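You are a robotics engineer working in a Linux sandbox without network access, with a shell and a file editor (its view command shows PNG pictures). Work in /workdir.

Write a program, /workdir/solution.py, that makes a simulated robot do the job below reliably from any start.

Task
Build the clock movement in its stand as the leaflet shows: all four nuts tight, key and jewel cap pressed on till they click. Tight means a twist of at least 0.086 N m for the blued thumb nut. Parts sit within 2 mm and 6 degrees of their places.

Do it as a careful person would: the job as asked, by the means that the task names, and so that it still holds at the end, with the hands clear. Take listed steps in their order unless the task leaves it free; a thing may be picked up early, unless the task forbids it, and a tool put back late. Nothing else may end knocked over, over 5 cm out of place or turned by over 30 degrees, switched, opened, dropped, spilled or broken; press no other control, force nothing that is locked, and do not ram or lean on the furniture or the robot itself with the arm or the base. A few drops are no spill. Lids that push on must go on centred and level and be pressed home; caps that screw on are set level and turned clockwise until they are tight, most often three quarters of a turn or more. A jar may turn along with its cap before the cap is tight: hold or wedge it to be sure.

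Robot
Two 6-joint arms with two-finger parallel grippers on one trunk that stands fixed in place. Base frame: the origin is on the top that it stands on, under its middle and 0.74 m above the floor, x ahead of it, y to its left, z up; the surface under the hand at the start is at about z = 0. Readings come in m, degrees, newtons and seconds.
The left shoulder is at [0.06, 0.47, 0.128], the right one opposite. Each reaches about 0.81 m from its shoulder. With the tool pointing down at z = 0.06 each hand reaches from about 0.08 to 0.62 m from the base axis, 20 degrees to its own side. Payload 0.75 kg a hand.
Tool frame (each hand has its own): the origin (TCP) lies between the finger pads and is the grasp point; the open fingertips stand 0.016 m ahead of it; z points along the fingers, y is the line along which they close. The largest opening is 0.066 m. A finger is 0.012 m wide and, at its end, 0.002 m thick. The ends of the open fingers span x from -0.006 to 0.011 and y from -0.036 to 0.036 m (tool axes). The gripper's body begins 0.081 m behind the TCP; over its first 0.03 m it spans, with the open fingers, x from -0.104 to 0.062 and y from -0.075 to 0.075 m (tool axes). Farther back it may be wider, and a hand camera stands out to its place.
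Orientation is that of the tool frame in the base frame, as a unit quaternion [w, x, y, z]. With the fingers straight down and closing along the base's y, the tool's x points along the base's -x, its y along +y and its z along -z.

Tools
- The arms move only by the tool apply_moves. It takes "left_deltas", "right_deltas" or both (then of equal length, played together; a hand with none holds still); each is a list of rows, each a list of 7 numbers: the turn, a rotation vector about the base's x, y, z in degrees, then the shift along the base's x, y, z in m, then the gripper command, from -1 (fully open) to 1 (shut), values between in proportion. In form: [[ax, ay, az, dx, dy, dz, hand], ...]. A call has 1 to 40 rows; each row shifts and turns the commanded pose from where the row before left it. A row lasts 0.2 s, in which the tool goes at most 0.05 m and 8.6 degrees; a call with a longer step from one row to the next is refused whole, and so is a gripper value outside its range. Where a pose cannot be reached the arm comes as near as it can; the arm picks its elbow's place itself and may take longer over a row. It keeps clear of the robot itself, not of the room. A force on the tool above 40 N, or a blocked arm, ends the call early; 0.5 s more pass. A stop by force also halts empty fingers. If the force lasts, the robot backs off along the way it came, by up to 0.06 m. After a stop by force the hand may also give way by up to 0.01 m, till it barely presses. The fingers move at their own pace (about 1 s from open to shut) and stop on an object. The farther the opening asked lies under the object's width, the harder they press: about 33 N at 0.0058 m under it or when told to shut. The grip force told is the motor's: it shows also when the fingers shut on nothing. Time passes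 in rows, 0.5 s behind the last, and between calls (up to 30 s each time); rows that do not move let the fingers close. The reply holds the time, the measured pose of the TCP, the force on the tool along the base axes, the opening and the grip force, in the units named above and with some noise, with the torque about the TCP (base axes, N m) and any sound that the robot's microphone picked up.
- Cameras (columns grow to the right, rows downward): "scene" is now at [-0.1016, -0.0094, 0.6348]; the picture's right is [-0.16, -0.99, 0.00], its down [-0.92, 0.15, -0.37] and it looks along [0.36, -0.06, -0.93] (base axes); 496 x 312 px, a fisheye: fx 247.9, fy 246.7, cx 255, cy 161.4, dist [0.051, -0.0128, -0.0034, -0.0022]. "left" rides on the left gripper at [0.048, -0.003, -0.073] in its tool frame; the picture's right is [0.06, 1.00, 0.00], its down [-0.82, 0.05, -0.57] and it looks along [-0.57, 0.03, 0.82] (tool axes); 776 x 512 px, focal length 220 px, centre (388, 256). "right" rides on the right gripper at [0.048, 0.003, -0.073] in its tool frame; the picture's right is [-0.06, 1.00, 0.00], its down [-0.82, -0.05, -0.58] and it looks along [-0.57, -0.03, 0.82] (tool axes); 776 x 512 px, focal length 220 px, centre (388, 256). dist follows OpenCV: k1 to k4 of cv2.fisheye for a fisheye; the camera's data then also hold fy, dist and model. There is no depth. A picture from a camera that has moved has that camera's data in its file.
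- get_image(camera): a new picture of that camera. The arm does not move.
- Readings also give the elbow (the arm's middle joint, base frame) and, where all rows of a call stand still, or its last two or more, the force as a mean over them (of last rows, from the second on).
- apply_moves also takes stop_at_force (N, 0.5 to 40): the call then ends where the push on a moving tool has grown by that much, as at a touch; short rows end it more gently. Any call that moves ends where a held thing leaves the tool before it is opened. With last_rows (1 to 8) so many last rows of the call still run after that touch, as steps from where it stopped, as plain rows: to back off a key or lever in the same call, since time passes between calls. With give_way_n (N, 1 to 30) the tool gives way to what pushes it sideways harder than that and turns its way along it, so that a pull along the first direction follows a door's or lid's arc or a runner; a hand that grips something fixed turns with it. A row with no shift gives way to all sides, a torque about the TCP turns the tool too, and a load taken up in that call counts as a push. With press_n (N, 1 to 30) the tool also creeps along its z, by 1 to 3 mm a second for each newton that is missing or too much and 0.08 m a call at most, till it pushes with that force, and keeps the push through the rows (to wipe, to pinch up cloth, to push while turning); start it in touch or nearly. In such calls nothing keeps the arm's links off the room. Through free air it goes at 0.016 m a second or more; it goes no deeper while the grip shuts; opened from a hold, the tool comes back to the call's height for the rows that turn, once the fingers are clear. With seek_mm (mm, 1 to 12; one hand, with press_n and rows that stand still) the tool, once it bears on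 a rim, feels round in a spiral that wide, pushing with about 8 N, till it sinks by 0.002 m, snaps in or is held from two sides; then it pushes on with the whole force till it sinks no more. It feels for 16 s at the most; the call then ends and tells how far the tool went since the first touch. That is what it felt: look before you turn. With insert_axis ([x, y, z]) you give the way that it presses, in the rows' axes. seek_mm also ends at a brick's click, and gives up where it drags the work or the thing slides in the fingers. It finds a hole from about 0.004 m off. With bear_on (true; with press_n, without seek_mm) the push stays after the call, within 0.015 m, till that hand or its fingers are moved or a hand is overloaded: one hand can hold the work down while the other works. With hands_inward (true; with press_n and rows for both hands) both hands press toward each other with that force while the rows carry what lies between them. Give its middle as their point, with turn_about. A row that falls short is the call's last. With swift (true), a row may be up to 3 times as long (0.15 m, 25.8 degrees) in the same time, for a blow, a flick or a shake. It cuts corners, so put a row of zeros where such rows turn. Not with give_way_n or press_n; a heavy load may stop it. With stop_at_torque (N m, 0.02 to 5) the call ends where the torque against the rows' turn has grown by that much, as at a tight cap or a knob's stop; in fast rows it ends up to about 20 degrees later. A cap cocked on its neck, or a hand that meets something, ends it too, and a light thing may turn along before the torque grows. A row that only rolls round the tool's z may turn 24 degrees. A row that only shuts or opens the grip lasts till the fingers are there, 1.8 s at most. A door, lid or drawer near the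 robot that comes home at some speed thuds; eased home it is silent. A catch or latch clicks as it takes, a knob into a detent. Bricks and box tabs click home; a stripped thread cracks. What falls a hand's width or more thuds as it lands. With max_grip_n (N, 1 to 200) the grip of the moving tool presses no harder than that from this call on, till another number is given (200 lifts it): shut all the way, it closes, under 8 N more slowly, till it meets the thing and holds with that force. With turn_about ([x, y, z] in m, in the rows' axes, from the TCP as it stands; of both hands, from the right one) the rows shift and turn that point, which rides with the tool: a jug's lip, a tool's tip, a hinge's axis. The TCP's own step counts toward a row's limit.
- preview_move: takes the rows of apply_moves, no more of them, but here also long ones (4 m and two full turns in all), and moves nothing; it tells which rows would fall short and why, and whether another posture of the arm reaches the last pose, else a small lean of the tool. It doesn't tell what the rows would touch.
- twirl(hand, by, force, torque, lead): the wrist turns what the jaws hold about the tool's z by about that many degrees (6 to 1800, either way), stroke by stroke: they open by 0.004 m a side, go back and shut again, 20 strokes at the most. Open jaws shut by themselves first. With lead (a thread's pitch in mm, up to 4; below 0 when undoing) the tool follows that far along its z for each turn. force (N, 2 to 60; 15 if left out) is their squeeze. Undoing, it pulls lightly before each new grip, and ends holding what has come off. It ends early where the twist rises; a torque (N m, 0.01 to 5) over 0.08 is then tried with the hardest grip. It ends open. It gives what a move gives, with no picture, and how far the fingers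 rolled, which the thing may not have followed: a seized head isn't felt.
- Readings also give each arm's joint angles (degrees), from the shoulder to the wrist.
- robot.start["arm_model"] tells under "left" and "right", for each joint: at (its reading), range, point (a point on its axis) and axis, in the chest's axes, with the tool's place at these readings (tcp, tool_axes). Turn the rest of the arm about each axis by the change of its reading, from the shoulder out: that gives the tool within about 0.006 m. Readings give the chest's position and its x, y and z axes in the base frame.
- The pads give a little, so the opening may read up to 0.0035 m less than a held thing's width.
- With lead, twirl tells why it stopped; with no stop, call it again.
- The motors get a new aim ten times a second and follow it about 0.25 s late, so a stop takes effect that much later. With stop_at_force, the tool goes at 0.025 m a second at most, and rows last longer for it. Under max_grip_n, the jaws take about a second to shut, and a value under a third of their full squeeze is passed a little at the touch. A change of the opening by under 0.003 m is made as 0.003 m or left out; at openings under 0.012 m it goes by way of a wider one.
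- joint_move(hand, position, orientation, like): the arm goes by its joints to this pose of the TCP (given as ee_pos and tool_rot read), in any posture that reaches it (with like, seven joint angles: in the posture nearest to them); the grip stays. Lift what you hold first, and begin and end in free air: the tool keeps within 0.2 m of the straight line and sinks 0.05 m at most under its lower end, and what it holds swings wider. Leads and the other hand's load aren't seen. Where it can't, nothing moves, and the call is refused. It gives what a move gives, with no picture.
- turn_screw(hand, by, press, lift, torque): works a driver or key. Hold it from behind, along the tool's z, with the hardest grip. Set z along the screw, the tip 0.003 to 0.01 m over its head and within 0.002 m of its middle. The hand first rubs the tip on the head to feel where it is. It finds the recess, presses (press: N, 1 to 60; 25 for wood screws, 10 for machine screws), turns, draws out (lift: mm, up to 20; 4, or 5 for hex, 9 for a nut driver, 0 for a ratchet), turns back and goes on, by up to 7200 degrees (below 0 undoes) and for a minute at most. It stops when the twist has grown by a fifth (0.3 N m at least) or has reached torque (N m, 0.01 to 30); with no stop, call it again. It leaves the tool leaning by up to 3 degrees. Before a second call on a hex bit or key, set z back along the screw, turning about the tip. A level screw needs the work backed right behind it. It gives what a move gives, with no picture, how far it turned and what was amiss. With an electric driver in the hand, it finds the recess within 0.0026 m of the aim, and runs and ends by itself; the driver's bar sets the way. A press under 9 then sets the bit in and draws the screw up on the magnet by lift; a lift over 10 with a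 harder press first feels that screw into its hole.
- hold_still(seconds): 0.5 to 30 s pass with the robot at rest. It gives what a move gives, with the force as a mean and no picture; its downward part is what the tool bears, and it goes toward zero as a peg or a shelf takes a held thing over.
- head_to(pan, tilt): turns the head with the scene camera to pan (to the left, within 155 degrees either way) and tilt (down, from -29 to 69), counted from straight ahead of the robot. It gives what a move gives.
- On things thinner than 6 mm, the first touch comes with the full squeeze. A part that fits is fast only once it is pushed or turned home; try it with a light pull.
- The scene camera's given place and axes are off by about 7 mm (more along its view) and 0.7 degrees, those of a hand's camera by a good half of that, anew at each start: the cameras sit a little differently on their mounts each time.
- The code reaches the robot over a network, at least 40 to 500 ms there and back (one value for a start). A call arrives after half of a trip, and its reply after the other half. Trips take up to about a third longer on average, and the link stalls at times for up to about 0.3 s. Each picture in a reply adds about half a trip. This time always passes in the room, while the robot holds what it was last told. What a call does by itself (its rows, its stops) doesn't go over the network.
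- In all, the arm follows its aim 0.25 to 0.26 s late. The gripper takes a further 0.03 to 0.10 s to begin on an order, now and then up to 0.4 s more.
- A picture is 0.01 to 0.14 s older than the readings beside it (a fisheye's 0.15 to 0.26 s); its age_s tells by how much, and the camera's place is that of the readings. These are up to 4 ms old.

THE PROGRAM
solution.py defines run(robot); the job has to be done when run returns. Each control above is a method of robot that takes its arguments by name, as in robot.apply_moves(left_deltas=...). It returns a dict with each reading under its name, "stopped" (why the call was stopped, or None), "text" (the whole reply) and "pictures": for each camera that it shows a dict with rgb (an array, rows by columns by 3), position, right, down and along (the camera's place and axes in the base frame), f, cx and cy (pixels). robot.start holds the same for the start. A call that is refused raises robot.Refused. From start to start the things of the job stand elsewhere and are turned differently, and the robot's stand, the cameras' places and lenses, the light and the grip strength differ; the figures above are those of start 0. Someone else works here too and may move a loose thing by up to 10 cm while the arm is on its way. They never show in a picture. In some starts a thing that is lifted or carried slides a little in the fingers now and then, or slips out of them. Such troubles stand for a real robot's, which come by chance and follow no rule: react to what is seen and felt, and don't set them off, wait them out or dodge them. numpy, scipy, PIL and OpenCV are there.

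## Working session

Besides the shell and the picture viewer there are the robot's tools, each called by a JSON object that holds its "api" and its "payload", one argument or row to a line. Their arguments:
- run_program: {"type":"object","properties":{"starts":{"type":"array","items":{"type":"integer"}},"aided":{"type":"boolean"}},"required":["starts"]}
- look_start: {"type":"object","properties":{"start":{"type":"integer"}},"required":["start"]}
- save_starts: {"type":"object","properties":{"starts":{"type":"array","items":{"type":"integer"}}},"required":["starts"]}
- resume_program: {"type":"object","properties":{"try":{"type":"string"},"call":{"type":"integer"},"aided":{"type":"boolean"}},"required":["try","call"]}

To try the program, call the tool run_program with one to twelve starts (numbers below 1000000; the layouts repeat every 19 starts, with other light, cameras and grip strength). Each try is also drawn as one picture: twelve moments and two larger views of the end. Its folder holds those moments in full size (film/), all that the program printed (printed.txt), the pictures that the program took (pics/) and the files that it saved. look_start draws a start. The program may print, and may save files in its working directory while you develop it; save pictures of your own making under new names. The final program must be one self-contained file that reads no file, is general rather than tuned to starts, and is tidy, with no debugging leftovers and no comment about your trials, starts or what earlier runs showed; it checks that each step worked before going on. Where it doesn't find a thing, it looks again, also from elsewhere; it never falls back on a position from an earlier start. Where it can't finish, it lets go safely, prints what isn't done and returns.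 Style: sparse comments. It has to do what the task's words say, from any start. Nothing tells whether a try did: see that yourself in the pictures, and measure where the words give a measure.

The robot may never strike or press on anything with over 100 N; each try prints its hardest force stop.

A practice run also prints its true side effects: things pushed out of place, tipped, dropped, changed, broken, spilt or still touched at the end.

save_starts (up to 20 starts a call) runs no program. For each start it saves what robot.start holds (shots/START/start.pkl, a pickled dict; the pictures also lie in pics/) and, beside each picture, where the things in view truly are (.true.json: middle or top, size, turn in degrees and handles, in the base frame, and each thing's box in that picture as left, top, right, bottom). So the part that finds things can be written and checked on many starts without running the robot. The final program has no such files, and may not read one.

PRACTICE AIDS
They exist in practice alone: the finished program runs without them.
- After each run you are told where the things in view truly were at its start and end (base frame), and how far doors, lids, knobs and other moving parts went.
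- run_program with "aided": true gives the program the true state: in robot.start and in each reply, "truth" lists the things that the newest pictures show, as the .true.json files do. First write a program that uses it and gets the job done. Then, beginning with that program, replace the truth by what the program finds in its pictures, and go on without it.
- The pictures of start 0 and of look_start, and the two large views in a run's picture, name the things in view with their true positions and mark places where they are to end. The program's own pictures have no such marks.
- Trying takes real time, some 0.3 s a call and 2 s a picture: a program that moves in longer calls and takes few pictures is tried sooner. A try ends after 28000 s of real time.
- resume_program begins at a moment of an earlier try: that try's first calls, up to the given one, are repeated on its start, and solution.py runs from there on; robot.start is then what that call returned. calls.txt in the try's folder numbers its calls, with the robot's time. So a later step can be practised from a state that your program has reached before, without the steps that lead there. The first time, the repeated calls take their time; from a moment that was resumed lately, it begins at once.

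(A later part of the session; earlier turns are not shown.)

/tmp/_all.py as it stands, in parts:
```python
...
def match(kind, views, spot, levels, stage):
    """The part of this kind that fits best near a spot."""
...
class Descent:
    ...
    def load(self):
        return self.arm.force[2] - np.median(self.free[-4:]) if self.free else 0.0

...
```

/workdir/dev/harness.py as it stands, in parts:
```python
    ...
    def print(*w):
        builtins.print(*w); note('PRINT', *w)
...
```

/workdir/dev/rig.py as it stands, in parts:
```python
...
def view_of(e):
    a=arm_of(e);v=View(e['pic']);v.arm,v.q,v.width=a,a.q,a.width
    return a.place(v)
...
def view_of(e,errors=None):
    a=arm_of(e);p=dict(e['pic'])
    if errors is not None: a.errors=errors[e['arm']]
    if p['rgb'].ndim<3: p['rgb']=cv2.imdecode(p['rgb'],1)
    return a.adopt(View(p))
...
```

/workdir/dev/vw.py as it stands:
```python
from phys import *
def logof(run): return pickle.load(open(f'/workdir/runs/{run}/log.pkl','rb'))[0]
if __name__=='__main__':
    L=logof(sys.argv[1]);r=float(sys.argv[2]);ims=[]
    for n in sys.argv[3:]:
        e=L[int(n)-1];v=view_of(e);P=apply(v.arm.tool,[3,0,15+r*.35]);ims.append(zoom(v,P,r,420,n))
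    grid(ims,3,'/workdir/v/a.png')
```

```bash
cd /workdir/dev; cat > /tmp/g1.py <<'E'
import pickle,glob,re,numpy as np,sys
pat=sys.argv[1]
for f in sorted(glob.glob('/workdir/runs/03[2-9]*/notes.txt')+glob.glob('/workdir/runs/04*/notes.txt')):
    try: M=pickle.load(open(f[:-9]+'moves.pkl','rb'))
    except: continue
    lines=open(f).read().split('\n')
    for i,l in enumerate(lines):
        m=re.match(r'\[\d+s (\d+)p (\d+)m\] '+pat+r'.* at (\[.*?\]) tilt (\d+) (\w+) (\S+) (\S+)',l)
        if not m: continue
        k=int(m[2]);j=next((j for j in range(k,min(k+40,len(M))) if M[j]['grip']>.99),None)
        if j is None: continue
        ws=[]
        for x in M[j:j+40]:
            if x['grip']<.99: break
            ws.append(x['width'])
        fol=[re.sub(r'\s+',' ',x.split('follow')[1].rsplit('[',1)[0]) for x in lines[i:i+12] if 'follow' in x][:1]
        print(f.split('/')[-2][:3],f.split('/')[-2][9:],'t',m[4],m[5][0],m[7],'w',np.round(ws[:4],1),round(ws[-1],1),fol)
E
python /tmp/g1.py balance
```

```text
032 0 t 0 l 20 w [30.5 30.5 30.5 30.5] 30.4 [' 0 0.79 [-0.1 -0.4 0.2] [-0.2 0.1 0.2] ']
032 15 t 0 l 20 w [30.2 30.2 30.2 30.2] 30.2 [' 0 0.85 [ 0.7 -0.3 -1. ] [-0.1 -0. -0.2] ']
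032 16 t 0 l 20 w [30.2 30.2 30.2 30.2] 30.2 [' 0 0.75 [-0.7 -0.3 1.1] [ 0.2 0.1 -0. ] ']
032 16 t 0 r 10 w [30.4 30.4 30.4 30.4] 30.4 [' 0 0.76 [-0.1 -0.4 0.1] [ 0.1 0. -0.2] ']
032 17 t 0 l 20 w [30.7 30.7 30.7 30.7] 30.7 [' 0 0.83 [-0.1 -0.4 0. ] [0.1 0.1 0. ] ']
032 18 t 0 l 20 w [30.7 30.7 30.7 30.7] 30.7 [' 0 0.69 [-0.5 0.3 1.4] [0.1 0. 0.1] ']
032 18 t 0 l 32 w [30.7 30.7 30.7 30.7] 30.7 [' 0 0.69 [-0.5 0.3 1.4] [0.1 0. 0.1] ']
032 9 t 1 r 20 w [30.3 30.3 30.3 30.3] 30.3 [' 0 0.8 [ 0.1 0.5 -0.1] [-0.7 0. -0.2] ']
034 1 t 0 l 20 w [30.7 30.7 30.7 30.7] 30.7 [' 0 0.88 [ 0.4 -0.1 -0.7] [-0.5 0. -0.2] ']
034 11 t 1 l 20 w [30.4 30.4 30.4 30.4] 30.4 [' 0 0.82 [ 0. -0.1 -0. ] [-0. 0. -0.] ']
034 11 t 0 l 32 w [30.7 30.7 30.7 30.7] 30.7 [' 0 0.81 [ 0.1 -0.1 -0.2] [ 0.1 0. -0.1] ']
034 2 t 14 l 20 w [30.9 30.9 30.9 30.9] 30.9 [' 0 0.86 [ 0.1 -0.3 -0.2] [-0.4 -0.1 -0. ] ']
034 2 t 0 l 10 w [30.3 30.3 30.3 30.3] 30.3 [' 0 0.66 [ 0. -0.6 -0. ] [ 0.1 -0. 0.1] ']
034 3 t 1 l 20 w [30.8 30.8 30.8  0. ] 0.0 [' 0.045 0.77 [ 0.7 10.8 -3.2] [ 0. -0. 0.2] ']
034 3 t 0 l 32 w [30.1 30.1 30.1 30.1] 30.1 [' 0 0.72 [ 0.3 0.4 -0.7] [-0.7 -0. -0.3] ']
034 6 t 0 l 10 w [30.2 30.2 30.2 30.2] 30.2 [' 0 0.79 [ 0.3 -0.4 -0.2] [ 0.2 -0. 0.1] ']
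034 7 t 0 r 20 w [31. 31. 31. 31.] 30.8 [' 0 0.77 [-0.2 -0.1 0.3] [-0.2 0. 0. ] ']
035 0 t 0 l 20 w [30.5 30.5 30.5 30.5] 30.5 [' 0 0.82 [ 0.3 -0.1 -0.6] [-0.5 0. -0.1] ']
035 0 t 0 l 10 w [30.4 30.4 30.4 30.4] 30.4 [' 0 0.65 [-0.1 -0.2 0.1] [ 0.2 -0. 0.2] ']
035 10 t 0 l 20 w [30.9 30.9 30.9 30.9] 30.9 [' 0 0.78 [-0.1 -0.6 0.2] [-0.2 0. -0.1] ']
035 10 t 1 l 32 w [30.8 30.8 30.8 30.8] 30.8 [' 0 0.62 [-0. -0.2 0.1] [-0. -0.2 0.2] ']
035 13 t 0 l 20 w [30.3 30.3 30.3 30.3] 30.3 [' 0 0.84 [-0.4 -0.3 0.7] [-0.2 0. -0.2] ']
035 13 t 0 l 32 w [30.6 30.6 30.6 30.6] 30.6 [' 0 0.77 [ 0. -0.1 0. ] [ 0.1 -0.2 -0. ] ']
035 16 t 0 r 32 w [30.8 30.8 30.8 30.8] 30.8 [' 0 0.72 [-0.6 0.1 1.8] [-0.1 -0.1 -0.1] ']
035 16 t 1 r 10 w [30.8 30.8 30.8 30.4] 30.4 [' 0 0.8 [-0.2 -0.5 0.1] [ 0. -0. -0.3] ']
035 5 t 0 l 32 w [30.3 30.3 30.3 30.3] 30.3 [' 0 0.71 [ 0.2 -0.3 -0.4] [ 0. -0.1 -0. ] ']
035 5 t 0 l -35 w [30.3 30.3 30.3 30.3] 30.3 [' 0 0.92 [0.2 0.4 0.7] [0.7 0. 0.1] ']
035 8 t 0 r 10 w [30.8 30.8 30.8 30.8] 30.8 [' 0 0.79 [-0.2 -0.5 0.2] [ 0.3 -0.1 -0.2] ']
035 8 t 22 r 20 w [30.8 30.8 30.8 30.8] 30.8 [' 0 0.87 [-0.2 -0.3 0.3] [ 0. -0. -0.] ']
036 0 t 0 l 20 w [30.5 30.5 30.5 30.5] 30.5 [' 0 0.83 [ 0.4 -0.2 -0.7] [-0.6 0.1 -0.2] ']
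036 13 t 0 l 20 w [30.3 30.3 30.3 30.3] 30.3 [' 0 0.88 [-0. -0.5 0.1] [ 0.3 -0. -0.2] ']
036 13 t 0 r 20 w [30.9 30.9 30.9 30.9] 30.9 [' 0 0.76 [ 0.1 -0. -0.2] [-0.2 0. -0.1] ']
036 5 t 0 l 32 w [30.3 30.3 30.3 30.3] 30.3 [' 0 0.73 [ 0.3 -0.4 -0.8] [ 0.2 0.1 -0.2] ']
036 8 t 0 r 10 w [30.8 30.8 30.8 30.8] 30.8 [' 0 0.78 [-0.3 -0.4 0.2] [-0. 0. -0.] ']
037 109 t 0 l 20 w [30.3 30.3 30.3 30.3] 30.3 [' 0 0.83 [ 0.1 -0.4 -0.2] [-0.6 -0.1 -0.2] ']
037 97 t 15 l 20 w [30.8 30.8 30.8 30.8] 30.5 [' 0 0.85 [-0.2 -0.3 0.2] [ 0.1 0. -0. ] ']
037 98 t 1 l 20 w [30.8 30.4 30.2  0. ] 0.0 [' 0.045 0.77 [ 0.4 11.9 -1.8] [-0.1 -0.2 0.1] ']
037 98 t 28 l 32 w [30.8  0.   0. ] 0.0 []
037 98 t 25 l -22 w [30.6 30.2 30.2  0. ] 0.0 [' 0.07 0.8 [ 4.1 -0.4 3.7] [-0.3 -0.2 1.7] ']
037 98 t 41 l -35 w [30.8 30.8 30.2  0. ] 0.0 [' 0.079 0.76 [ 0.9 -10.7 1.6] [1.2 0. 1.1] ']
037 98 t 63 l 42 w [30.2 30.   0. ] 0.0 []
037 98 t 66 l -10 w [30.8 20.3 19.2] 19.2 []
037 98 t 1 l 20 w [30.2 30.2 30.2 30.2] 30.2 [' 0 0.66 [ 0. -0.5 0.2] [ 0.7 -0. 0.1] ']
037 98 t 173 l 130 w [30.2 30.2 30.2 30.2] 30.2 [' 0 0.66 [ 0. -0.5 0.2] [ 0.7 -0. 0.1] ']
037 98 t 1 r 20 w [0.] 0.0 []
037 98 t 179 l 140 w [0.] 0.0 []
037 98 t 1 r 32 w [0.] 0.0 []
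037 98 t 179 l -130 w [0.] 0.0 []
037 99 t 0 r 32 w [30. 30. 30. 30.] 30.0 [' 0 0.76 [ 0.1 0.6 -0.3] [-1.1 -0. -0.2] ']
```

```bash
cd /workdir/dev; grep -n "balance wheel at" ../runs/034_start3/notes.txt ../runs/037_start109/notes.txt ../runs/036_start5/notes.txt | cut -c1-150; python vw.py 037_start98 26 237 258 269 361 362 363
```

```text
../runs/034_start3/notes.txt:458:[1324s 222p 1565m] balance wheel at [259. 277.  14.] tilt 1 left 0 20 cost 1.1 direct
../runs/034_start3/notes.txt:471:[1443s 272p 1680m] balance wheel at [167. 249.  14.] tilt 0 left 30 32 cost 1.8 direct
../runs/037_start109/notes.txt:426:[1928s 187p 1619m] balance wheel at [476. 302.   5.] tilt 0 left 0 20 cost 2.9 direct
../runs/036_start5/notes.txt:530:[2763s 265p 1905m] balance wheel at [271. 311.   5.] tilt 0 left 60 32 cost 4.0 direct
```

View /workdir/v/a.png

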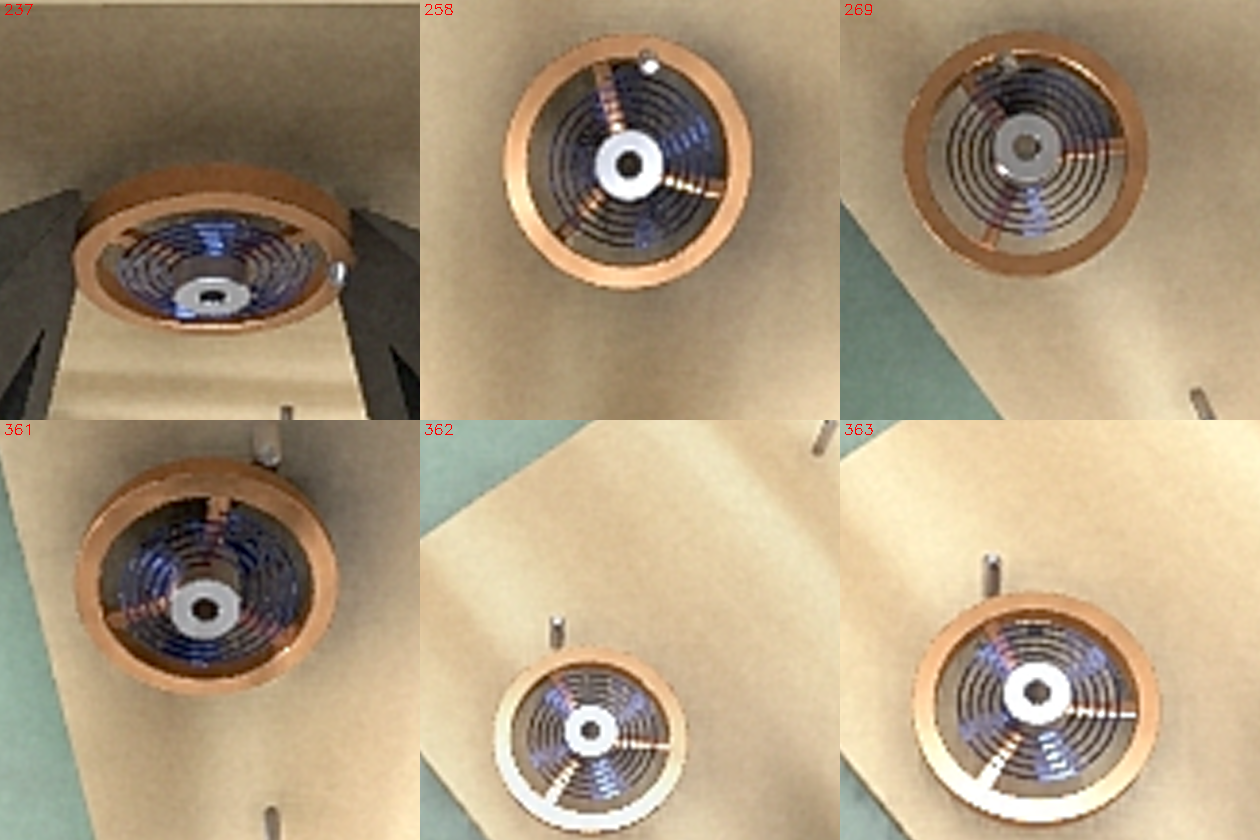

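```bash
cd /workdir/dev; cat /tmp/y2.py; python - <<'E'
import pickle,numpy as np
for run,ns in (('037_start98',(1,30,235,236,237,240,247,248,257,258,262,269,359,361,362)),('034_start3',(223,224,225,230))):
    L=pickle.load(open(f'/workdir/runs/{run}/log.pkl','rb'))[0]
    for n in ns:
        T=L[n-1]['truth'] or []
        print(run[-2:],n,[(t['name'][:14],(np.array(t['centre'])*1000).round(1).tolist(),t['tilt'],t['yaw']) for t in T if 'balance' in t['name'] or ('board' in t['name'] and t['centre'][1]>.1 and t['centre'][1]<.33)])
E
```

```text
import pickle,sys
L=pickle.load(open(f'/workdir/runs/{sys.argv[1]}/log.pkl','rb'))[0]
for n in range(int(sys.argv[3]),int(sys.argv[4])+1):
    for t in L[n-1]['truth'] or []:
        if sys.argv[2] in t['name']: print(n,[round(v*1000,1) for v in t['centre']],t['yaw'],t['tilt'])
98 1 [('balance wheel', [258.0, 278.0, 14.0], 0, 120.0)]
98 30 [('balance wheel', [258.0, 278.0, 14.0], 0, 120.0), ('wheel board', [319.0, 225.0, 9.0], 0, -91.0)]
98 235 [('balance wheel', [258.0, 279.0, 13.0], 0, 119.0)]
98 236 [('balance wheel', [258.0, 279.0, 13.0], 0, 119.0)]
98 237 [('balance wheel', [256.0, 283.0, 55.0], 12, 125.0)]
98 240 [('balance wheel', [270.0, 224.0, 21.0], 29, 111.0)]
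98 247 [('balance wheel', [270.0, 224.0, 21.0], 29, 111.0)]
98 248 [('balance wheel', [273.0, 222.0, 21.0], 25, 111.0)]
98 257 [('balance wheel', [273.0, 222.0, 21.0], 25, 111.0)]
98 258 [('balance wheel', [273.0, 222.0, 21.0], 25, 111.0)]
98 262 [('balance wheel', [277.0, 226.0, 24.0], 41, 112.0)]
98 269 [('balance wheel', [277.0, 226.0, 24.0], 41, 112.0)]
98 359 [('balance wheel', [260.0, 225.0, 19.0], 8, 87.0)]
98 361 [('balance wheel', [260.0, 225.0, 19.0], 8, 87.0)]
98 362 [('balance wheel', [260.0, 225.0, 19.0], 8, 87.0), ('wheel board', [338.0, 189.0, 22.0], 8, -81.0)]
t3 223 [('balance wheel', [258.0, 279.0, 13.0], 0, 119.0)]
t3 224 [('balance wheel', [258.0, 279.0, 13.0], 0, 119.0)]
t3 225 [('balance wheel', [254.0, 284.0, 55.0], 12, 120.0)]
t3 230 [('balance wheel', [166.0, 250.0, 13.0], 0, 120.0)]
```

```bash
cd /workdir/dev; python - <<'E'
from vw import *
ims=[]
for run,ns in (('034_start3',(223,225,230,273)),('037_start98',(237,362))):
    L=logof(run)
    for n in ns:
        v=view_of(L[n-1]);im=cv2.resize(v.rgb[...,::-1],(698,360));cv2.putText(im,f'{run} {n}',(3,14),0,.5,(0,0,255));ims.append(im)
o=np.vstack([np.hstack(ims[i:i+2]) for i in (0,2,4)]);cv2.imwrite('/workdir/v/a.png',o)
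L=logof('034_start3');last=None
for n,e in enumerate(L):
    for t in e['truth'] or []:
        if t['name']=='wheel board' and (t['centre'],t['yaw'])!=last: last=(t['centre'],t['yaw']);print(n+1,t['centre'],t['yaw'],t['tilt'],t['size'])
E
```

```text
271 [0.232, 0.193, 0.009] -89.0 0 [0.196, 0.19, 0.017]
275 [0.233, 0.194, 0.009] -90.0 0 [0.196, 0.19, 0.017]
```

View /workdir/v/a.png

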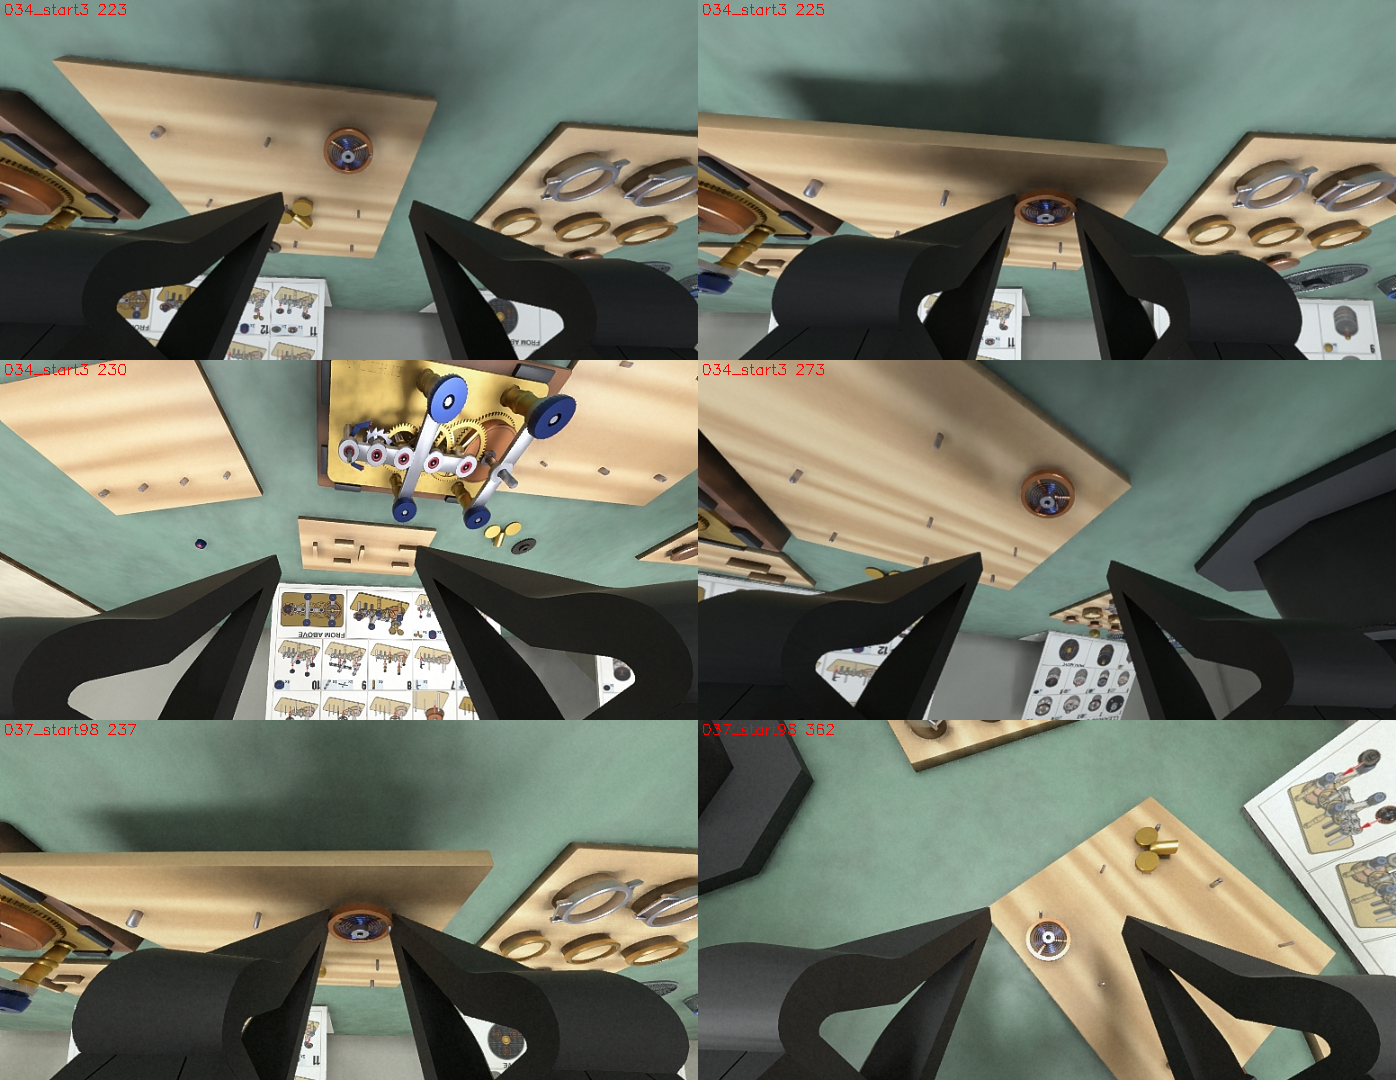

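```bash
cd /workdir; cat src/g_map.py; cat src/i_scout.py; cat dev/lab.py
```

```text
MAT, WOOD, GLARE, STEEL, BRASS, BLUE, RED, UNSEEN = range(8)
CELL, BOARD_TOP = 2, 8.0
LEVELS = np.array([2, 5, 8, 11, 14, 17, 20, 24, 28, 32, 36, 40, 44])
GRID = np.dstack(np.meshgrid(*(np.arange(n // CELL) * CELL + low for n, low in zip(MAP_SIZE, MAP_ORIGIN)), [0], indexing="ij"))
FIXED = np.maximum.reduce([height * (np.linalg.norm(GRID - middle, axis=2) < radius) for middle, radius, height in (
    ((0, 0, 0), 52, 25), ((-5, 0, 0), 40, 600), *(((60, y, 0), *size) for y in (-470, 470) for size in ((108, 45), (75, 190))))]).astype(np.float32)


def chroma(rgb):
    logs = np.log(cv2.GaussianBlur(rgb.astype(np.float32), (0, 0), 0.7) + 8)
    return logs[..., 0] - logs[..., 1], logs[..., 2] - logs[..., 1], logs[..., 1]


def mat_colour(views):
    """The green mat's chroma, as one camera renders it."""
    red, blue, light = (np.concatenate(part) for part in zip(*(chroma(view.rgb[:200:3, ::3]) for view in views)))
    mat = (light > 4) & (red < np.percentile(red[light > 4], 8) + 0.07)
    for _ in range(2):
        colour = np.median(red[mat]), np.median(blue[mat])
        mat = (light > 4) & (np.abs(red - colour[0]) < 0.06) & (np.abs(blue - colour[1]) < 0.06)
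    return colour


def materials(view, mat):
    red, blue, light = chroma(view.rgb)
    red, blue, coded = red - mat[0], blue - mat[1], np.clip(light * 40, 0, 255).astype(np.uint8)
    even = cv2.absdiff(coded, cv2.medianBlur(coded, 15)) < 11
    pale = even & (blue > -0.34) & (red < 0.5)
    tests = {UNSEEN: view.blocked > 0, MAT: even & (np.abs(red) < 0.085) & (np.abs(blue) < 0.1),
             WOOD: pale & (red > 0.2) & (blue < -0.06), GLARE: pale & (view.rgb[..., 0] > 245),
             BLUE: blue > 0.3, RED: red > 0.55, BRASS: blue < -0.34}
    return np.select(list(tests.values()), list(tests), STEEL).astype(np.uint8)


def disc(diameter):
    return cv2.getStructuringElement(cv2.MORPH_ELLIPSE, (int(diameter / CELL) | 1,) * 2)


def covered(view, points, margin=0):
    """The pixels within the hull of these points."""
    mask = np.zeros_like(view.blocked)
    ahead = points[apply(inverse(view.pose), points)[:, 2] > 5]
    if len(ahead):
        cv2.fillConvexPoly(mask, cv2.convexHull(view.project(ahead).clip(-9000, 9000).round().astype(np.int32)), 1)
    return cv2.dilate(mask, np.ones((2 * margin + 1,) * 2)) > 0


def vote(views, masks, z):
    """The share of the views in which each cell of the level z falls on the mask, and their weight."""
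    total = np.zeros((*MAP_SIZE // CELL, 2), np.float32)
    for view, mask in zip(views, masks):
        lens = np.array([[view.f, 0, view.centre[0]], [0, view.f, view.centre[1]], [0, 0, 1]])
        spread_out = np.c_[[0, CELL, 0], [CELL, 0, 0], np.r_[MAP_ORIGIN, z] - view.pose[:3, 3]]
        total += cv2.warpPerspective(np.dstack([mask * view.trust, view.trust]).astype(np.float32), lens @ view.pose[:3, :3].T @ spread_out,
                                     total.shape[1::-1], flags=cv2.INTER_LINEAR | cv2.WARP_INVERSE_MAP)
    return total[..., 0] / (total[..., 1] + 1e-3), total[..., 1]


def coarse_cells(points):
    return tuple(at // CELL for at in cells(points))


def fine(coarse):
    return np.kron(coarse, np.ones((CELL, CELL))).astype(np.float32)


def inside(where, half):
    return (np.abs(apply(inverse(where), GRID)[..., :2]) < half).all(2)


def silhouette(view, points):
    """The window of the picture round these points, and their mask in it."""
    uv = view.project(points).round().astype(int)
    low, high = np.clip(uv.min(0) - 9, 0, view.size - 1), np.clip(uv.max(0) + 10, 1, view.size)
    uv = uv[((uv >= low) & (uv < high)).all(1)] - low
    mask = np.zeros((high - low)[::-1], np.uint8)
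    mask[uv[:, 1], uv[:, 0]] = 1
    return np.s_[low[1]:high[1], low[0]:high[0]], cv2.morphologyEx(mask, cv2.MORPH_CLOSE, np.ones((3, 3)))


class Layout:
    """What a round of views tells of the bench: boards, tall things, and small things standing about."""

    def __init__(self, views, plate, earlier=None):
        self.views, self.plate = views, plate
        self.taken = (FIXED > 0) | inside(plate, (90, 52))
        for view in views:
            self.prepare(view)
        self.boards = earlier.boards if earlier else self.find_boards()
        self.floor = sum((inside(*board) for board in self.boards), 0 * FIXED).clip(0, 1) * BOARD_TOP
        self.tall = earlier.tall if earlier else self.find_tall()
        self.clutter = earlier.clutter if earlier else 0 * self.floor
        self.shunned = cv2.dilate(np.maximum(self.tall, FIXED), disc(14)) > 0
        for view in views:
            self.mark_oddities(view)

    def add(self, view):
        self.prepare(view)
        self.mark_oddities(view)
        self.views.append(view)

    def prepare(self, view):
        view.materials = materials(view, view.arm.mat)
        far = np.linalg.norm(view.on_mat() - view.pose[:3, 3], axis=2)
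        usable = view.blocked == 0
        for corners in (((-89, -51, -PLATE_TOP), (89, 51, 2)), ((-74, -42, 0), (74, 42, 58))):
            usable &= ~covered(view, apply(self.plate, box_points(*corners, 20)))
        view.trust = (np.clip((400 - far) / 170, 0, 1) ** 2 * usable).astype(np.float16)

    def share(self, kinds, z):
        return vote(self.views, [np.isin(view.materials, kinds) for view in self.views], z)

    def level(self, points):
        return self.floor[coarse_cells(points)]

    def find_boards(self):
        wood, weight = self.share((WOOD, GLARE), BOARD_TOP)
        grain = self.share((WOOD,), BOARD_TOP)[0]
        bare = (self.share((MAT,), BOARD_TOP)[0] > 0.25) | (weight < 0.05) | self.taken
        count, labels = cv2.connectedComponents(cv2.morphologyEx((~bare).astype(np.uint8), cv2.MORPH_OPEN, disc(62)))
        boards = []
        for area in (labels == k for k in range(1, count)):
            middle, size, angle = cv2.minAreaRect(GRID[area][:, :2].astype(np.float32))
            if wood[area].mean() > 0.5 and grain[area].mean() > 0.15 and max(size) < 250:
                boards.append((pose(rot_z(angle), (*middle, 0)), np.array(size) / 2 + 0.5))
        return boards

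    def find_tall(self):
        """The leaflets, as slopes that rise from where the mat ends."""
        hidden = np.uint8((self.share((MAT,), 0)[0] < 0.2) & (self.floor == 0) & ~self.taken & (GRID[..., 0] > 300))
        hidden = cv2.dilate(hidden & cv2.dilate(cv2.morphologyEx(hidden, cv2.MORPH_OPEN, disc(70)), disc(24)), disc(8))
        return np.minimum(cv2.distanceTransform(hidden, cv2.DIST_L2, 5) * CELL * 2.8, 275)

    def mark_oddities(self, view):
        """Marks the pixels that are neither mat nor board."""
        view.odd = view.materials > MAT
        for where, half in self.boards:
            outer = covered(view, apply(where, box_points((*-half - 2, 0), (*half + 2, BOARD_TOP), 20)), 2)
            inner = covered(view, apply(where, box_points((*-half + 5, BOARD_TOP), (*half - 5, BOARD_TOP), 20)))
            view.odd &= ~outer | (view.materials > GLARE)
            edge = outer & ~inner & (view.materials < BRASS)
            view.odd &= ~edge | (cv2.morphologyEx(np.uint8(view.odd), cv2.MORPH_OPEN, np.ones((5, 5))) > 0)
            view.trust[edge] *= 0.05
        view.trust[self.shunned[coarse_cells(view.on_mat())]] = 0

    def explain(self, part):
        for view in self.views:
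            if apply(inverse(view.pose), part.middle)[2] > 50:
                window, mask = silhouette(view, part.cloud())
                view.trust[window][cv2.dilate(mask, np.ones((9, 9))) > 0] = 0

    def carve(self):
        """For each level, the cells that most views see as odd."""
        masks = [cv2.dilate(view.odd.astype(np.uint8), np.ones((3, 3))) for view in self.views]
        free = ~self.taken & ~self.shunned
        shares = [vote(self.views, masks, z) for z in LEVELS]
        return np.array([(share > 0.62) & (weight > 0.4) & free & (z > self.floor) for z, (share, weight) in zip(LEVELS, shares)])

    def spots(self):
        """Where things seem to stand, the bulkiest first."""
        filled = self.carve()
        bulk = cv2.GaussianBlur((filled * np.exp(-LEVELS / 30)[:, None, None]).sum(0), (0, 0), 3.0)
        bulk += 1e-9 * np.arange(bulk.size).reshape(bulk.shape)
        peaks = (bulk >= cv2.dilate(bulk, disc(22))) & (bulk > 0.3) & inside(pose(None, (300, 0, 0)), (310, 540)) & ~self.shunned
        return list(GRID[peaks][np.argsort(-bulk[peaks])].astype(float))

    def ground(self):
        """The heights of all that has not been explained as a part, which counts as clutter from now on."""
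        filled = self.carve()
        rooted = np.cumprod(filled | (LEVELS[:, None, None] <= self.floor), axis=0) * filled
        things = (rooted * LEVELS[:, None, None]).max(0)
        things = np.where(things > self.floor + 4, np.minimum(things + 3, 15), 0)
        self.clutter = cv2.dilate(np.uint8(things > 0), disc(8))
        return np.maximum(self.bare(), fine(things))

    def bare(self):
        return fine(np.maximum.reduce([self.floor, self.tall, FIXED]))
class Scout(Bench):
    """Finding the loose parts."""

    layout = None

    def viewpoint(self, arm, spot, height, swivel, above):
        away = spot - shoulder(arm.side)
        for pitch in (20, 32, 5, -10, 42) if norm(away[:2]) > 230 else (-10, -20, 5):
            tool = aimed(arm, spot, hand_axes(heading(away) + swivel, pitch), height / np.cos(np.radians(pitch)), 105)
            for lift in (0, 25, 50):
                lifted = shifted(tool, UP * lift)
                q = joints_for(arm.side, lifted, 585)
                if q is not None and q[4] > 15 and above(lifted) > 25 and lifted[2, 3] > 80:
                    return lifted
        return None

    def look_at(self, sights, height):
        """Takes a picture of each (spot, swivel of the hand) with the nearer arm that can."""
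        # A leaflet is open at its ends, so it reaches farther than it hides the mat.
        above = self.headroom(cv2.dilate(fine(self.layout.tall), np.ones((1, 281))) if self.layout else 0)
        poses, views = {arm: [] for arm in self.arms}, []
        for spot, swivel in sights:
            for arm in sorted(self.arms, key=lambda arm: arm.side * spot[1]):
                tool = self.viewpoint(arm, spot * [1, 1, 0], height, swivel * arm.side, above)
                if tool is not None:
                    poses[arm].append(tool)
                    break
        for arm in sorted(self.arms, key=lambda arm: abs(arm.tool[1, 3])):
            while poses[arm]:
                self.park(self.other(arm))
                nearest = np.argmin([norm(gap(tool, arm.tool)) for tool in poses[arm]])
                if self.travel(arm, poses[arm].pop(nearest), 125):
                    views.append(self.look(arm))
        return views

    def bench_sights(self, turn_no):
        """Spots all over the bench; each further round looks from elsewhere."""
        swivel, shift = ((0, 0), (50, 45), (-50, -35))[turn_no % 3]
        spots = [np.array([x, y, 0]) for x in np.linspace(85, self.plate[0, 3] + 205, 4) - max(shift, 0) * 0.5
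                 for y in np.linspace(-420, 420, 8) + shift]
        spots = [spot for spot in spots if min(norm((spot - shoulder(side))[:2]) for side in (1, -1)) > 190]
        spots += [shoulder(side) + rot_z(side * angle)[:, 0] * 155 for side in (1, -1) for angle in (5, 38, 70, 100)]
        return [(spot, swivel) for spot in spots]

    def identify(self, layout, wanted, bar):
        """Adds the wanted parts that the layout shows, after a closer look at the doubtful ones."""
        wanted, spots = list(wanted), layout.spots()
        for _ in range(3):
            found = recognise(layout, wanted, spots, QUICK)
            sure = [part for part in found if part.merit > SURE and part.stage == USUAL]
            doubts = [part.middle * [1, 1, 0] for part in found if part not in sure]
            doubts += [spot for spot in spots if len(found) < len(wanted) and not covers(found, spot)][:3]
            for view in self.look_at(itertools.product(doubts, (-35, 35)), 150):
                layout.add(view)
            for part in sure:
                wanted.remove(part.kind)
            closer = [part for part in recognise(layout, wanted, doubts, THOROUGH, [part for part in found if part not in sure]) if part.merit > bar]
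            note('identify', len(spots), len(sure), [(p.kind.name, p.middle.round(), round(p.tilt), round(p.merit, 2)) for p in found if p not in sure], '->',
                 [(p.kind.name, p.middle.round(), round(p.tilt), round(p.merit, 2)) for p in closer])
            for part in closer:
                wanted.remove(part.kind)
            for part in sure + closer:
                self.parts.append(part)
                layout.explain(part)
            if not wanted or not doubts:
                break
            spots = [spot for spot in layout.spots() if all(norm(spot - doubt) > 15 for doubt in doubts)]

    def survey(self, wanted, turn_no, views, bar):
        """Maps the whole bench and finds all the wanted parts anew."""
        layout = Layout([*views, *self.look_at(self.bench_sights(turn_no), 195)], self.plate)
        self.parts, self.ground, self.layout = [], layout.bare(), layout
        self.identify(layout, wanted, bar)
        self.ground = layout.ground()
        layout.views = []

    def search(self, wanted, near):
        """Looks for parts round a place, among the known ones."""
        sights = [(near, 0)] + [(near + rot_z(angle)[:, 0] * 85, swivel) for angle, swivel in zip(range(0, 360, 72), (30, -30) * 3)]
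        layout = Layout(self.look_at(sights, 185), self.plate, self.layout)
        known = list(self.parts)
        for part in known:
            layout.explain(part)
        self.identify(layout, wanted, FAIR - 0.08)
        for part in self.parts:
            part.dropped |= part not in known
    import os
    key = int(os.getcwd().split('start')[-1]); rng = np.random.default_rng(key)
    victims = []
    pick = Hands.pick
    def truth_of(kind):
        return [(0, [round(v * 1000) for v in t['centre']], t['tilt']) for t in LOG[-1]['truth'] or [] if all(w in t['name'] for w in kind.name.split())]
    def pick2(s, part, plan):
        hold = pick(s, part, plan)
        if victims:
            for p in s.parts:
                if p.kind is part.kind: p.kind = copy.copy(p.kind)
            victims.pop(); a = hold.arm; above = s.headroom()
            for _ in range(400):
                spot = np.array([rng.uniform(150, s.plate[0, 3] + 40), -a.side * rng.uniform(20, 330), 0])
                tool = pose(hand_axes(heading(spot - shoulder(a.side)) + rng.uniform(-40, 40), rng.choice([-62, -50, 62, 75]) , rng.uniform(-30, 30)), spot + UP * rng.uniform(100, 130))
                if strain(a, tool) is not None and not inside_stand(s.plate, spot, 55) and above(tool) > 35: break
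            s.hover(hold, tool)
            note('LAB drop', part.kind.name, hold.where[:3, 3].round(), round(angle_between(hold.where[:3, 2], UP)))
            a.set_opening(min(a.width + 12, 66)); a.set_opening(0); hold.check()
        return hold
    def put_on2(s, hold, seat):
        note('LAB held', hold.kind.name, truth_of(hold.kind)); s.put_aside(hold); s.look(hold.arm)
        near = [t for t in truth_of(hold.kind) if norm(np.array(t[1]) - hold.part.middle) < 30]
        print('OK' if near and near[0][2] < 10 else 'CHECK', hold.kind.name, near[0][2] if near else None, len(LOG))
    def build2(s):
        s.find_all(s.calibrate())
        kinds = [NUT, RATCHET, CAP, BALANCE, CROSS, BARREL, NUT, KEY, STRAIGHT, ANCHOR, (LARGE, MEDIUM, SMALL, ESCAPE)[key % 4]]
        for kind in kinds:
            victims[:] = [1]
            try: s.install(kind, kind.seats[0])
            except Unfinished as e:
                print('SKIPPED', e, len(LOG)); s.withdraw(); s.hold = None
    def known2(s, kind, lost):
        if lost is not None: s.search([kind], lost)
        if not any(p.kind is kind for p in s.parts):
            note('LAB survey'); keep = s.parts
            layout = Layout(s.look_at(s.bench_sights(0), 195), s.plate, s.layout)
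            for part in s.parts: layout.explain(part)
            s.identify(layout, [kind])
        if not any(p.kind is kind for p in s.parts): raise Unfinished(f'the {kind.name} was not found')
    def print2(*w, p=print):
        (note if str(w[0]).startswith('Trying') else p)(*w)
    print = print2
    Hands.pick, Hands.put_on, Job.build, Job.secure, Job.ensure_known = pick2, put_on2, build2, lambda *a: True, known2
```

```bash
cd /workdir; cat src/f_plan.py
```

```text
TIP = np.array([2.9, 0.0, 15.3])
PITCHES = (-62, -55, -45, -35, -22, -10, 0, 10, 20, 32, 42, 55)
UNDERHAND = [sign * pitch for pitch in range(70, 181, 10) for sign in (1, -1)]
USUAL, FALLEN, PROPPED = range(3)
PLAYS = ((14, 0), (8, 0.8))
MAP_ORIGIN, MAP_SIZE = np.array([-150, -700]), np.array([950, 1400])


def cells(points):
    at = np.clip(points[..., :2] - MAP_ORIGIN + 0.5, 0, MAP_SIZE - 1).astype(int)
    return at[..., 0], at[..., 1]


def stamp(heights, points):
    np.maximum.at(heights, cells(points), points[:, 2])
    return heights


def widened(heights, margin):
    return cv2.dilate(heights, cv2.getStructuringElement(cv2.MORPH_ELLIPSE, (2 * margin + 1,) * 2))


def box_points(low, high, step):
    axes = [np.linspace(a, b, int((b - a) / step) + 2) for a, b in zip(low, high)]
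    points = np.array(list(itertools.product(*axes)))
    return points[((points == low) | (points == high)).any(1)]


@functools.lru_cache(None)
def finger_points(width):
    slices = [box_points((-1.6 - 0.3 * back, 0.1 * back, 15.3 - back),
                         (7.6 + 0.22 * back, min(1.7 + 0.44 * back, 28), 15.3 - back), 3 + back / 6)
              for back in (0, 2, 4, 7, 10, 14, 18, 24, 30, 38, 46, 56, 70)]
    one = np.unique(np.vstack(slices), axis=0) + [0, width / 2, 0]
    return np.vstack([one, one * [1, -1, 1]])


BODY = np.vstack([box_points(*corners, 14) for corners in (
    ((-28, -75, -100), (28, 75, -81)), ((36, -14, -100), (62, 14, -73)), ((-104, -25, -150), (-40, 25, -85)),
    ((-35, -35, -220), (35, 35, -150)))])
KNUCKLES = box_points((-28, -75, -90), (28, 75, -90), 30)
STAND = np.vstack([PLATE.cloud(), box_points((-88, -50, 0), (88, 50, 0), 0.7)])


class Part:
    """One loose part."""

    def __init__(self, kind, where, stage=USUAL):
        self.kind, self.pose, self.stage, self.merit = kind, where, stage, 0.5
        self.dropped = self.turned = False

    @property
    def middle(self):
        return apply(self.pose, self.kind.middle)

    @property
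    def tilt(self):
        return angle_between(self.pose[:3, 2], UP)

    def cloud(self):
        return apply(self.pose, self.kind.cloud)

    def squared(self):
        """Its pose, with a round part spun so that its y lies level and a pillar counted as right way up."""
        if self.kind is PILLAR and self.tilt > 90:
            return Part(self.kind, self.pose @ pose(rot_y(180), 2 * self.kind.middle)).squared()
        if self.kind.period:
            return self.pose
        return pose(rot_z(heading(self.pose[:3, 2]) * (self.tilt > 3)) @ rot_y(self.tilt * (self.tilt > 3)), self.pose[:3, 3])


class Room:
    """Height maps that tell how freely the hand can come down to a pose."""

    def __init__(self, heights):
        self.maps = [widened(heights, margin) for margin in (1, 3, 6, 10)]

    def crowding(self, tool, width, play):
        """0 where there is plenty of room, more where it is tight, None where the hand would touch, open or shut."""
        fingers, shut, body = apply(tool, finger_points(round(width + play))), finger_points(round(width)), apply(tool, BODY)
        free, free_shut = self.margins(fingers), self.margins(apply(tool, shut[shut[:, 2] < 3]))
        above = (body[:, 2] - self.maps[3][cells(body)]).min()
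        if not free or not free_shut or above < 4:
            return None
        return (0, 4, 1.2, 0.3, 0)[free] + 3 * (free_shut == 1) + 2 * max(0, 1 - above / 15)

    def margins(self, points):
        at = cells(points)
        return sum((points[:, 2] - heights[at]).min() > 0.8 for heights in self.maps)


def clearance(tool, width, heights):
    fingers = apply(tool, finger_points(round(width)))
    return (fingers[:, 2] - heights[cells(fingers)]).min()


class Grasp:
    """A way to hold a kind of part: the tool's pose in the part's frame."""

    def __init__(self, grip, yaw, pitch):
        self.point, self.width, self.cost = np.array(grip[0], float), grip[1], grip[2] + abs(pitch - 10) / 20 + 2 * (pitch > 40)
        axes = hand_axes(yaw, pitch)
        self.tool, self.yaw, self.pitch = pose(axes, self.point - axes @ TIP), yaw, pitch


def strain(arm, tool, rise=0.0):
    """How awkward a pose and the way up from it are for the arm; None if out of reach."""
    cost = 0.0
    for where in (tool, shifted(tool, UP * rise)):
        q = joints_for(arm.side, where, 590)
        if q is None or q[4] < 15:
            return None
        span = norm(where[:3, 3] - 200 * where[:3, 2] - shoulder(arm.side))
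        cost = max(cost, max(0, span - 540) / 40 + max(0, 35 - q[4]) / 10 + (q[3] / 70) ** 2 + (q[5] / 170) ** 4)
    elbow_room = np.hypot(*(apply(tool, KNUCKLES) - shoulder(arm.side))[:, :2].T).min()
    return cost + max(0, 136 - elbow_room) / 2 if elbow_room > 105 else None


def standoffs(arm, tool):
    """For a hand that leans back so far that its fingers hide the plate, the poses nearby from which it shows."""
    turned = rot_z(heading(tool[:3, 2]))
    tools = [shifted(tool, turned @ (x, y, 15)) for x, y in ((-85, 0), (-115, 55), (-115, -55), (-90, 75), (-90, -75))]
    return [tool for tool in tools if joints_for(arm.side, tool, 592) is not None]


class Site:
    """A part at a pose among other things, and the cost of holding it there."""

    def __init__(self, where, room, rise, cloud=np.zeros((0, 3)), topples=False):
        self.pose, self.room, self.rise, self.topples = where, room, rise, topples
        self.own = stamp(np.full(MAP_SIZE, -99, np.float32), cloud)

    def cost(self, arm, grasp, spin=0):
        tool = self.pose @ pose(rot_z(spin)) @ grasp.tool
        effort = strain(arm, tool, self.rise) if tool[2, 2] < -0.42 else None
        if effort is not None:
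            for play, extra in PLAYS:
                crowding = self.room.crowding(tool, grasp.width, play)
                if crowding is not None and clearance(tool, grasp.width + play, self.own) > 0:
                    grazing = np.clip(3 - clearance(tool, grasp.width + 4, self.own), 0, 3)
                    if self.topples:
                        grazing = 3 * grazing + np.clip(6 - clearance(tool, grasp.width + play, self.own), 0, 3)
                    yield effort + crowding + extra + grazing, play, spin

    def best(self, arm, grasp, spins=(0,)):
        """The least cost with its play of the fingers and its spin of the part."""
        return min((option for spin in spins for option in self.cost(arm, grasp, spin)), default=(np.inf, 0, 0))


class Plan:
    def __init__(self, arm, grasp, take, put, where):
        self.arm, self.grasp, self.cost = arm, grasp, grasp.cost + take[0] + put[0]
        self.opening, self.release = grasp.width + take[1], grasp.width + put[1]
        self.goal, self.spin = where, put[2]
        self.blind, self.short = grasp.pitch < -30, 0.0

    def sees_plate(self, rise):
        return not self.blind or standoffs(self.arm, shifted(self.goal @ pose(rot_z(self.spin)) @ self.grasp.tool, UP * rise))


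def takes(arms, kind, source, grips, pitches):
    """The grasps that suit a site; of a round part, only the best heading for each grip and pitch."""
    for arm, grip, pitch in itertools.product(arms, grips, pitches):
        grasps = [Grasp(grip, yaw, pitch) for yaw in kind.headings]
        options = sorted(((source.best(arm, grasp), grasp) for grasp in grasps), key=lambda option: option[0])
        for take, grasp in options if kind.period else options[:1]:
            if take[0] < np.inf:
                yield arm, grasp, take


def plans(options, goal, spins):
    """The ways to bring a part to a site with one of these takes, cheapest first."""
    found = [Plan(arm, grasp, take, goal.best(arm, grasp, spins), goal.pose) for arm, grasp, take in options]
    return sorted((plan for plan in found if plan.cost < np.inf), key=lambda plan: plan.cost)


def laid(kind, axes, spot, level):
    """The pose in which a part so turned has its middle over the spot and rests on the level."""
    points = kind.cloud @ axes.T
    middle = (points.min(0) + points.max(0)) / 2
    return pose(axes, (spot[0] - middle[0], spot[1] - middle[1], level - points[:, 2].min()))


def righting_plans(options, kind, room, spot):
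    """The ways to let a part go over a spot as nearly upright as the hand can lean, best first."""
    found = []
    for (arm, grasp, take), yaw, lean in itertools.product(options, (-45, 0, 45), range(-60, 71, 10)):
        axes = hand_axes(heading(spot - shoulder(arm.side)) + yaw, lean) @ grasp.tool[:3, :3].T
        for drop in (0, 8, 16, 24):
            where = laid(kind, axes, spot, drop)
            effort = strain(arm, where @ grasp.tool, 50)
            crowding = effort is not None and room.crowding(where @ grasp.tool, grasp.width, 14)
            if crowding is not None and effort is not None:
                cost = effort + crowding + drop / 8 + angle_between(axes[:, 2], UP) / 3
                found.append(Plan(arm, grasp, (take[0] - grasp.cost, *take[1:]), (cost, 14, 0), where))
                break
    return sorted(found, key=lambda plan: plan.cost)
```

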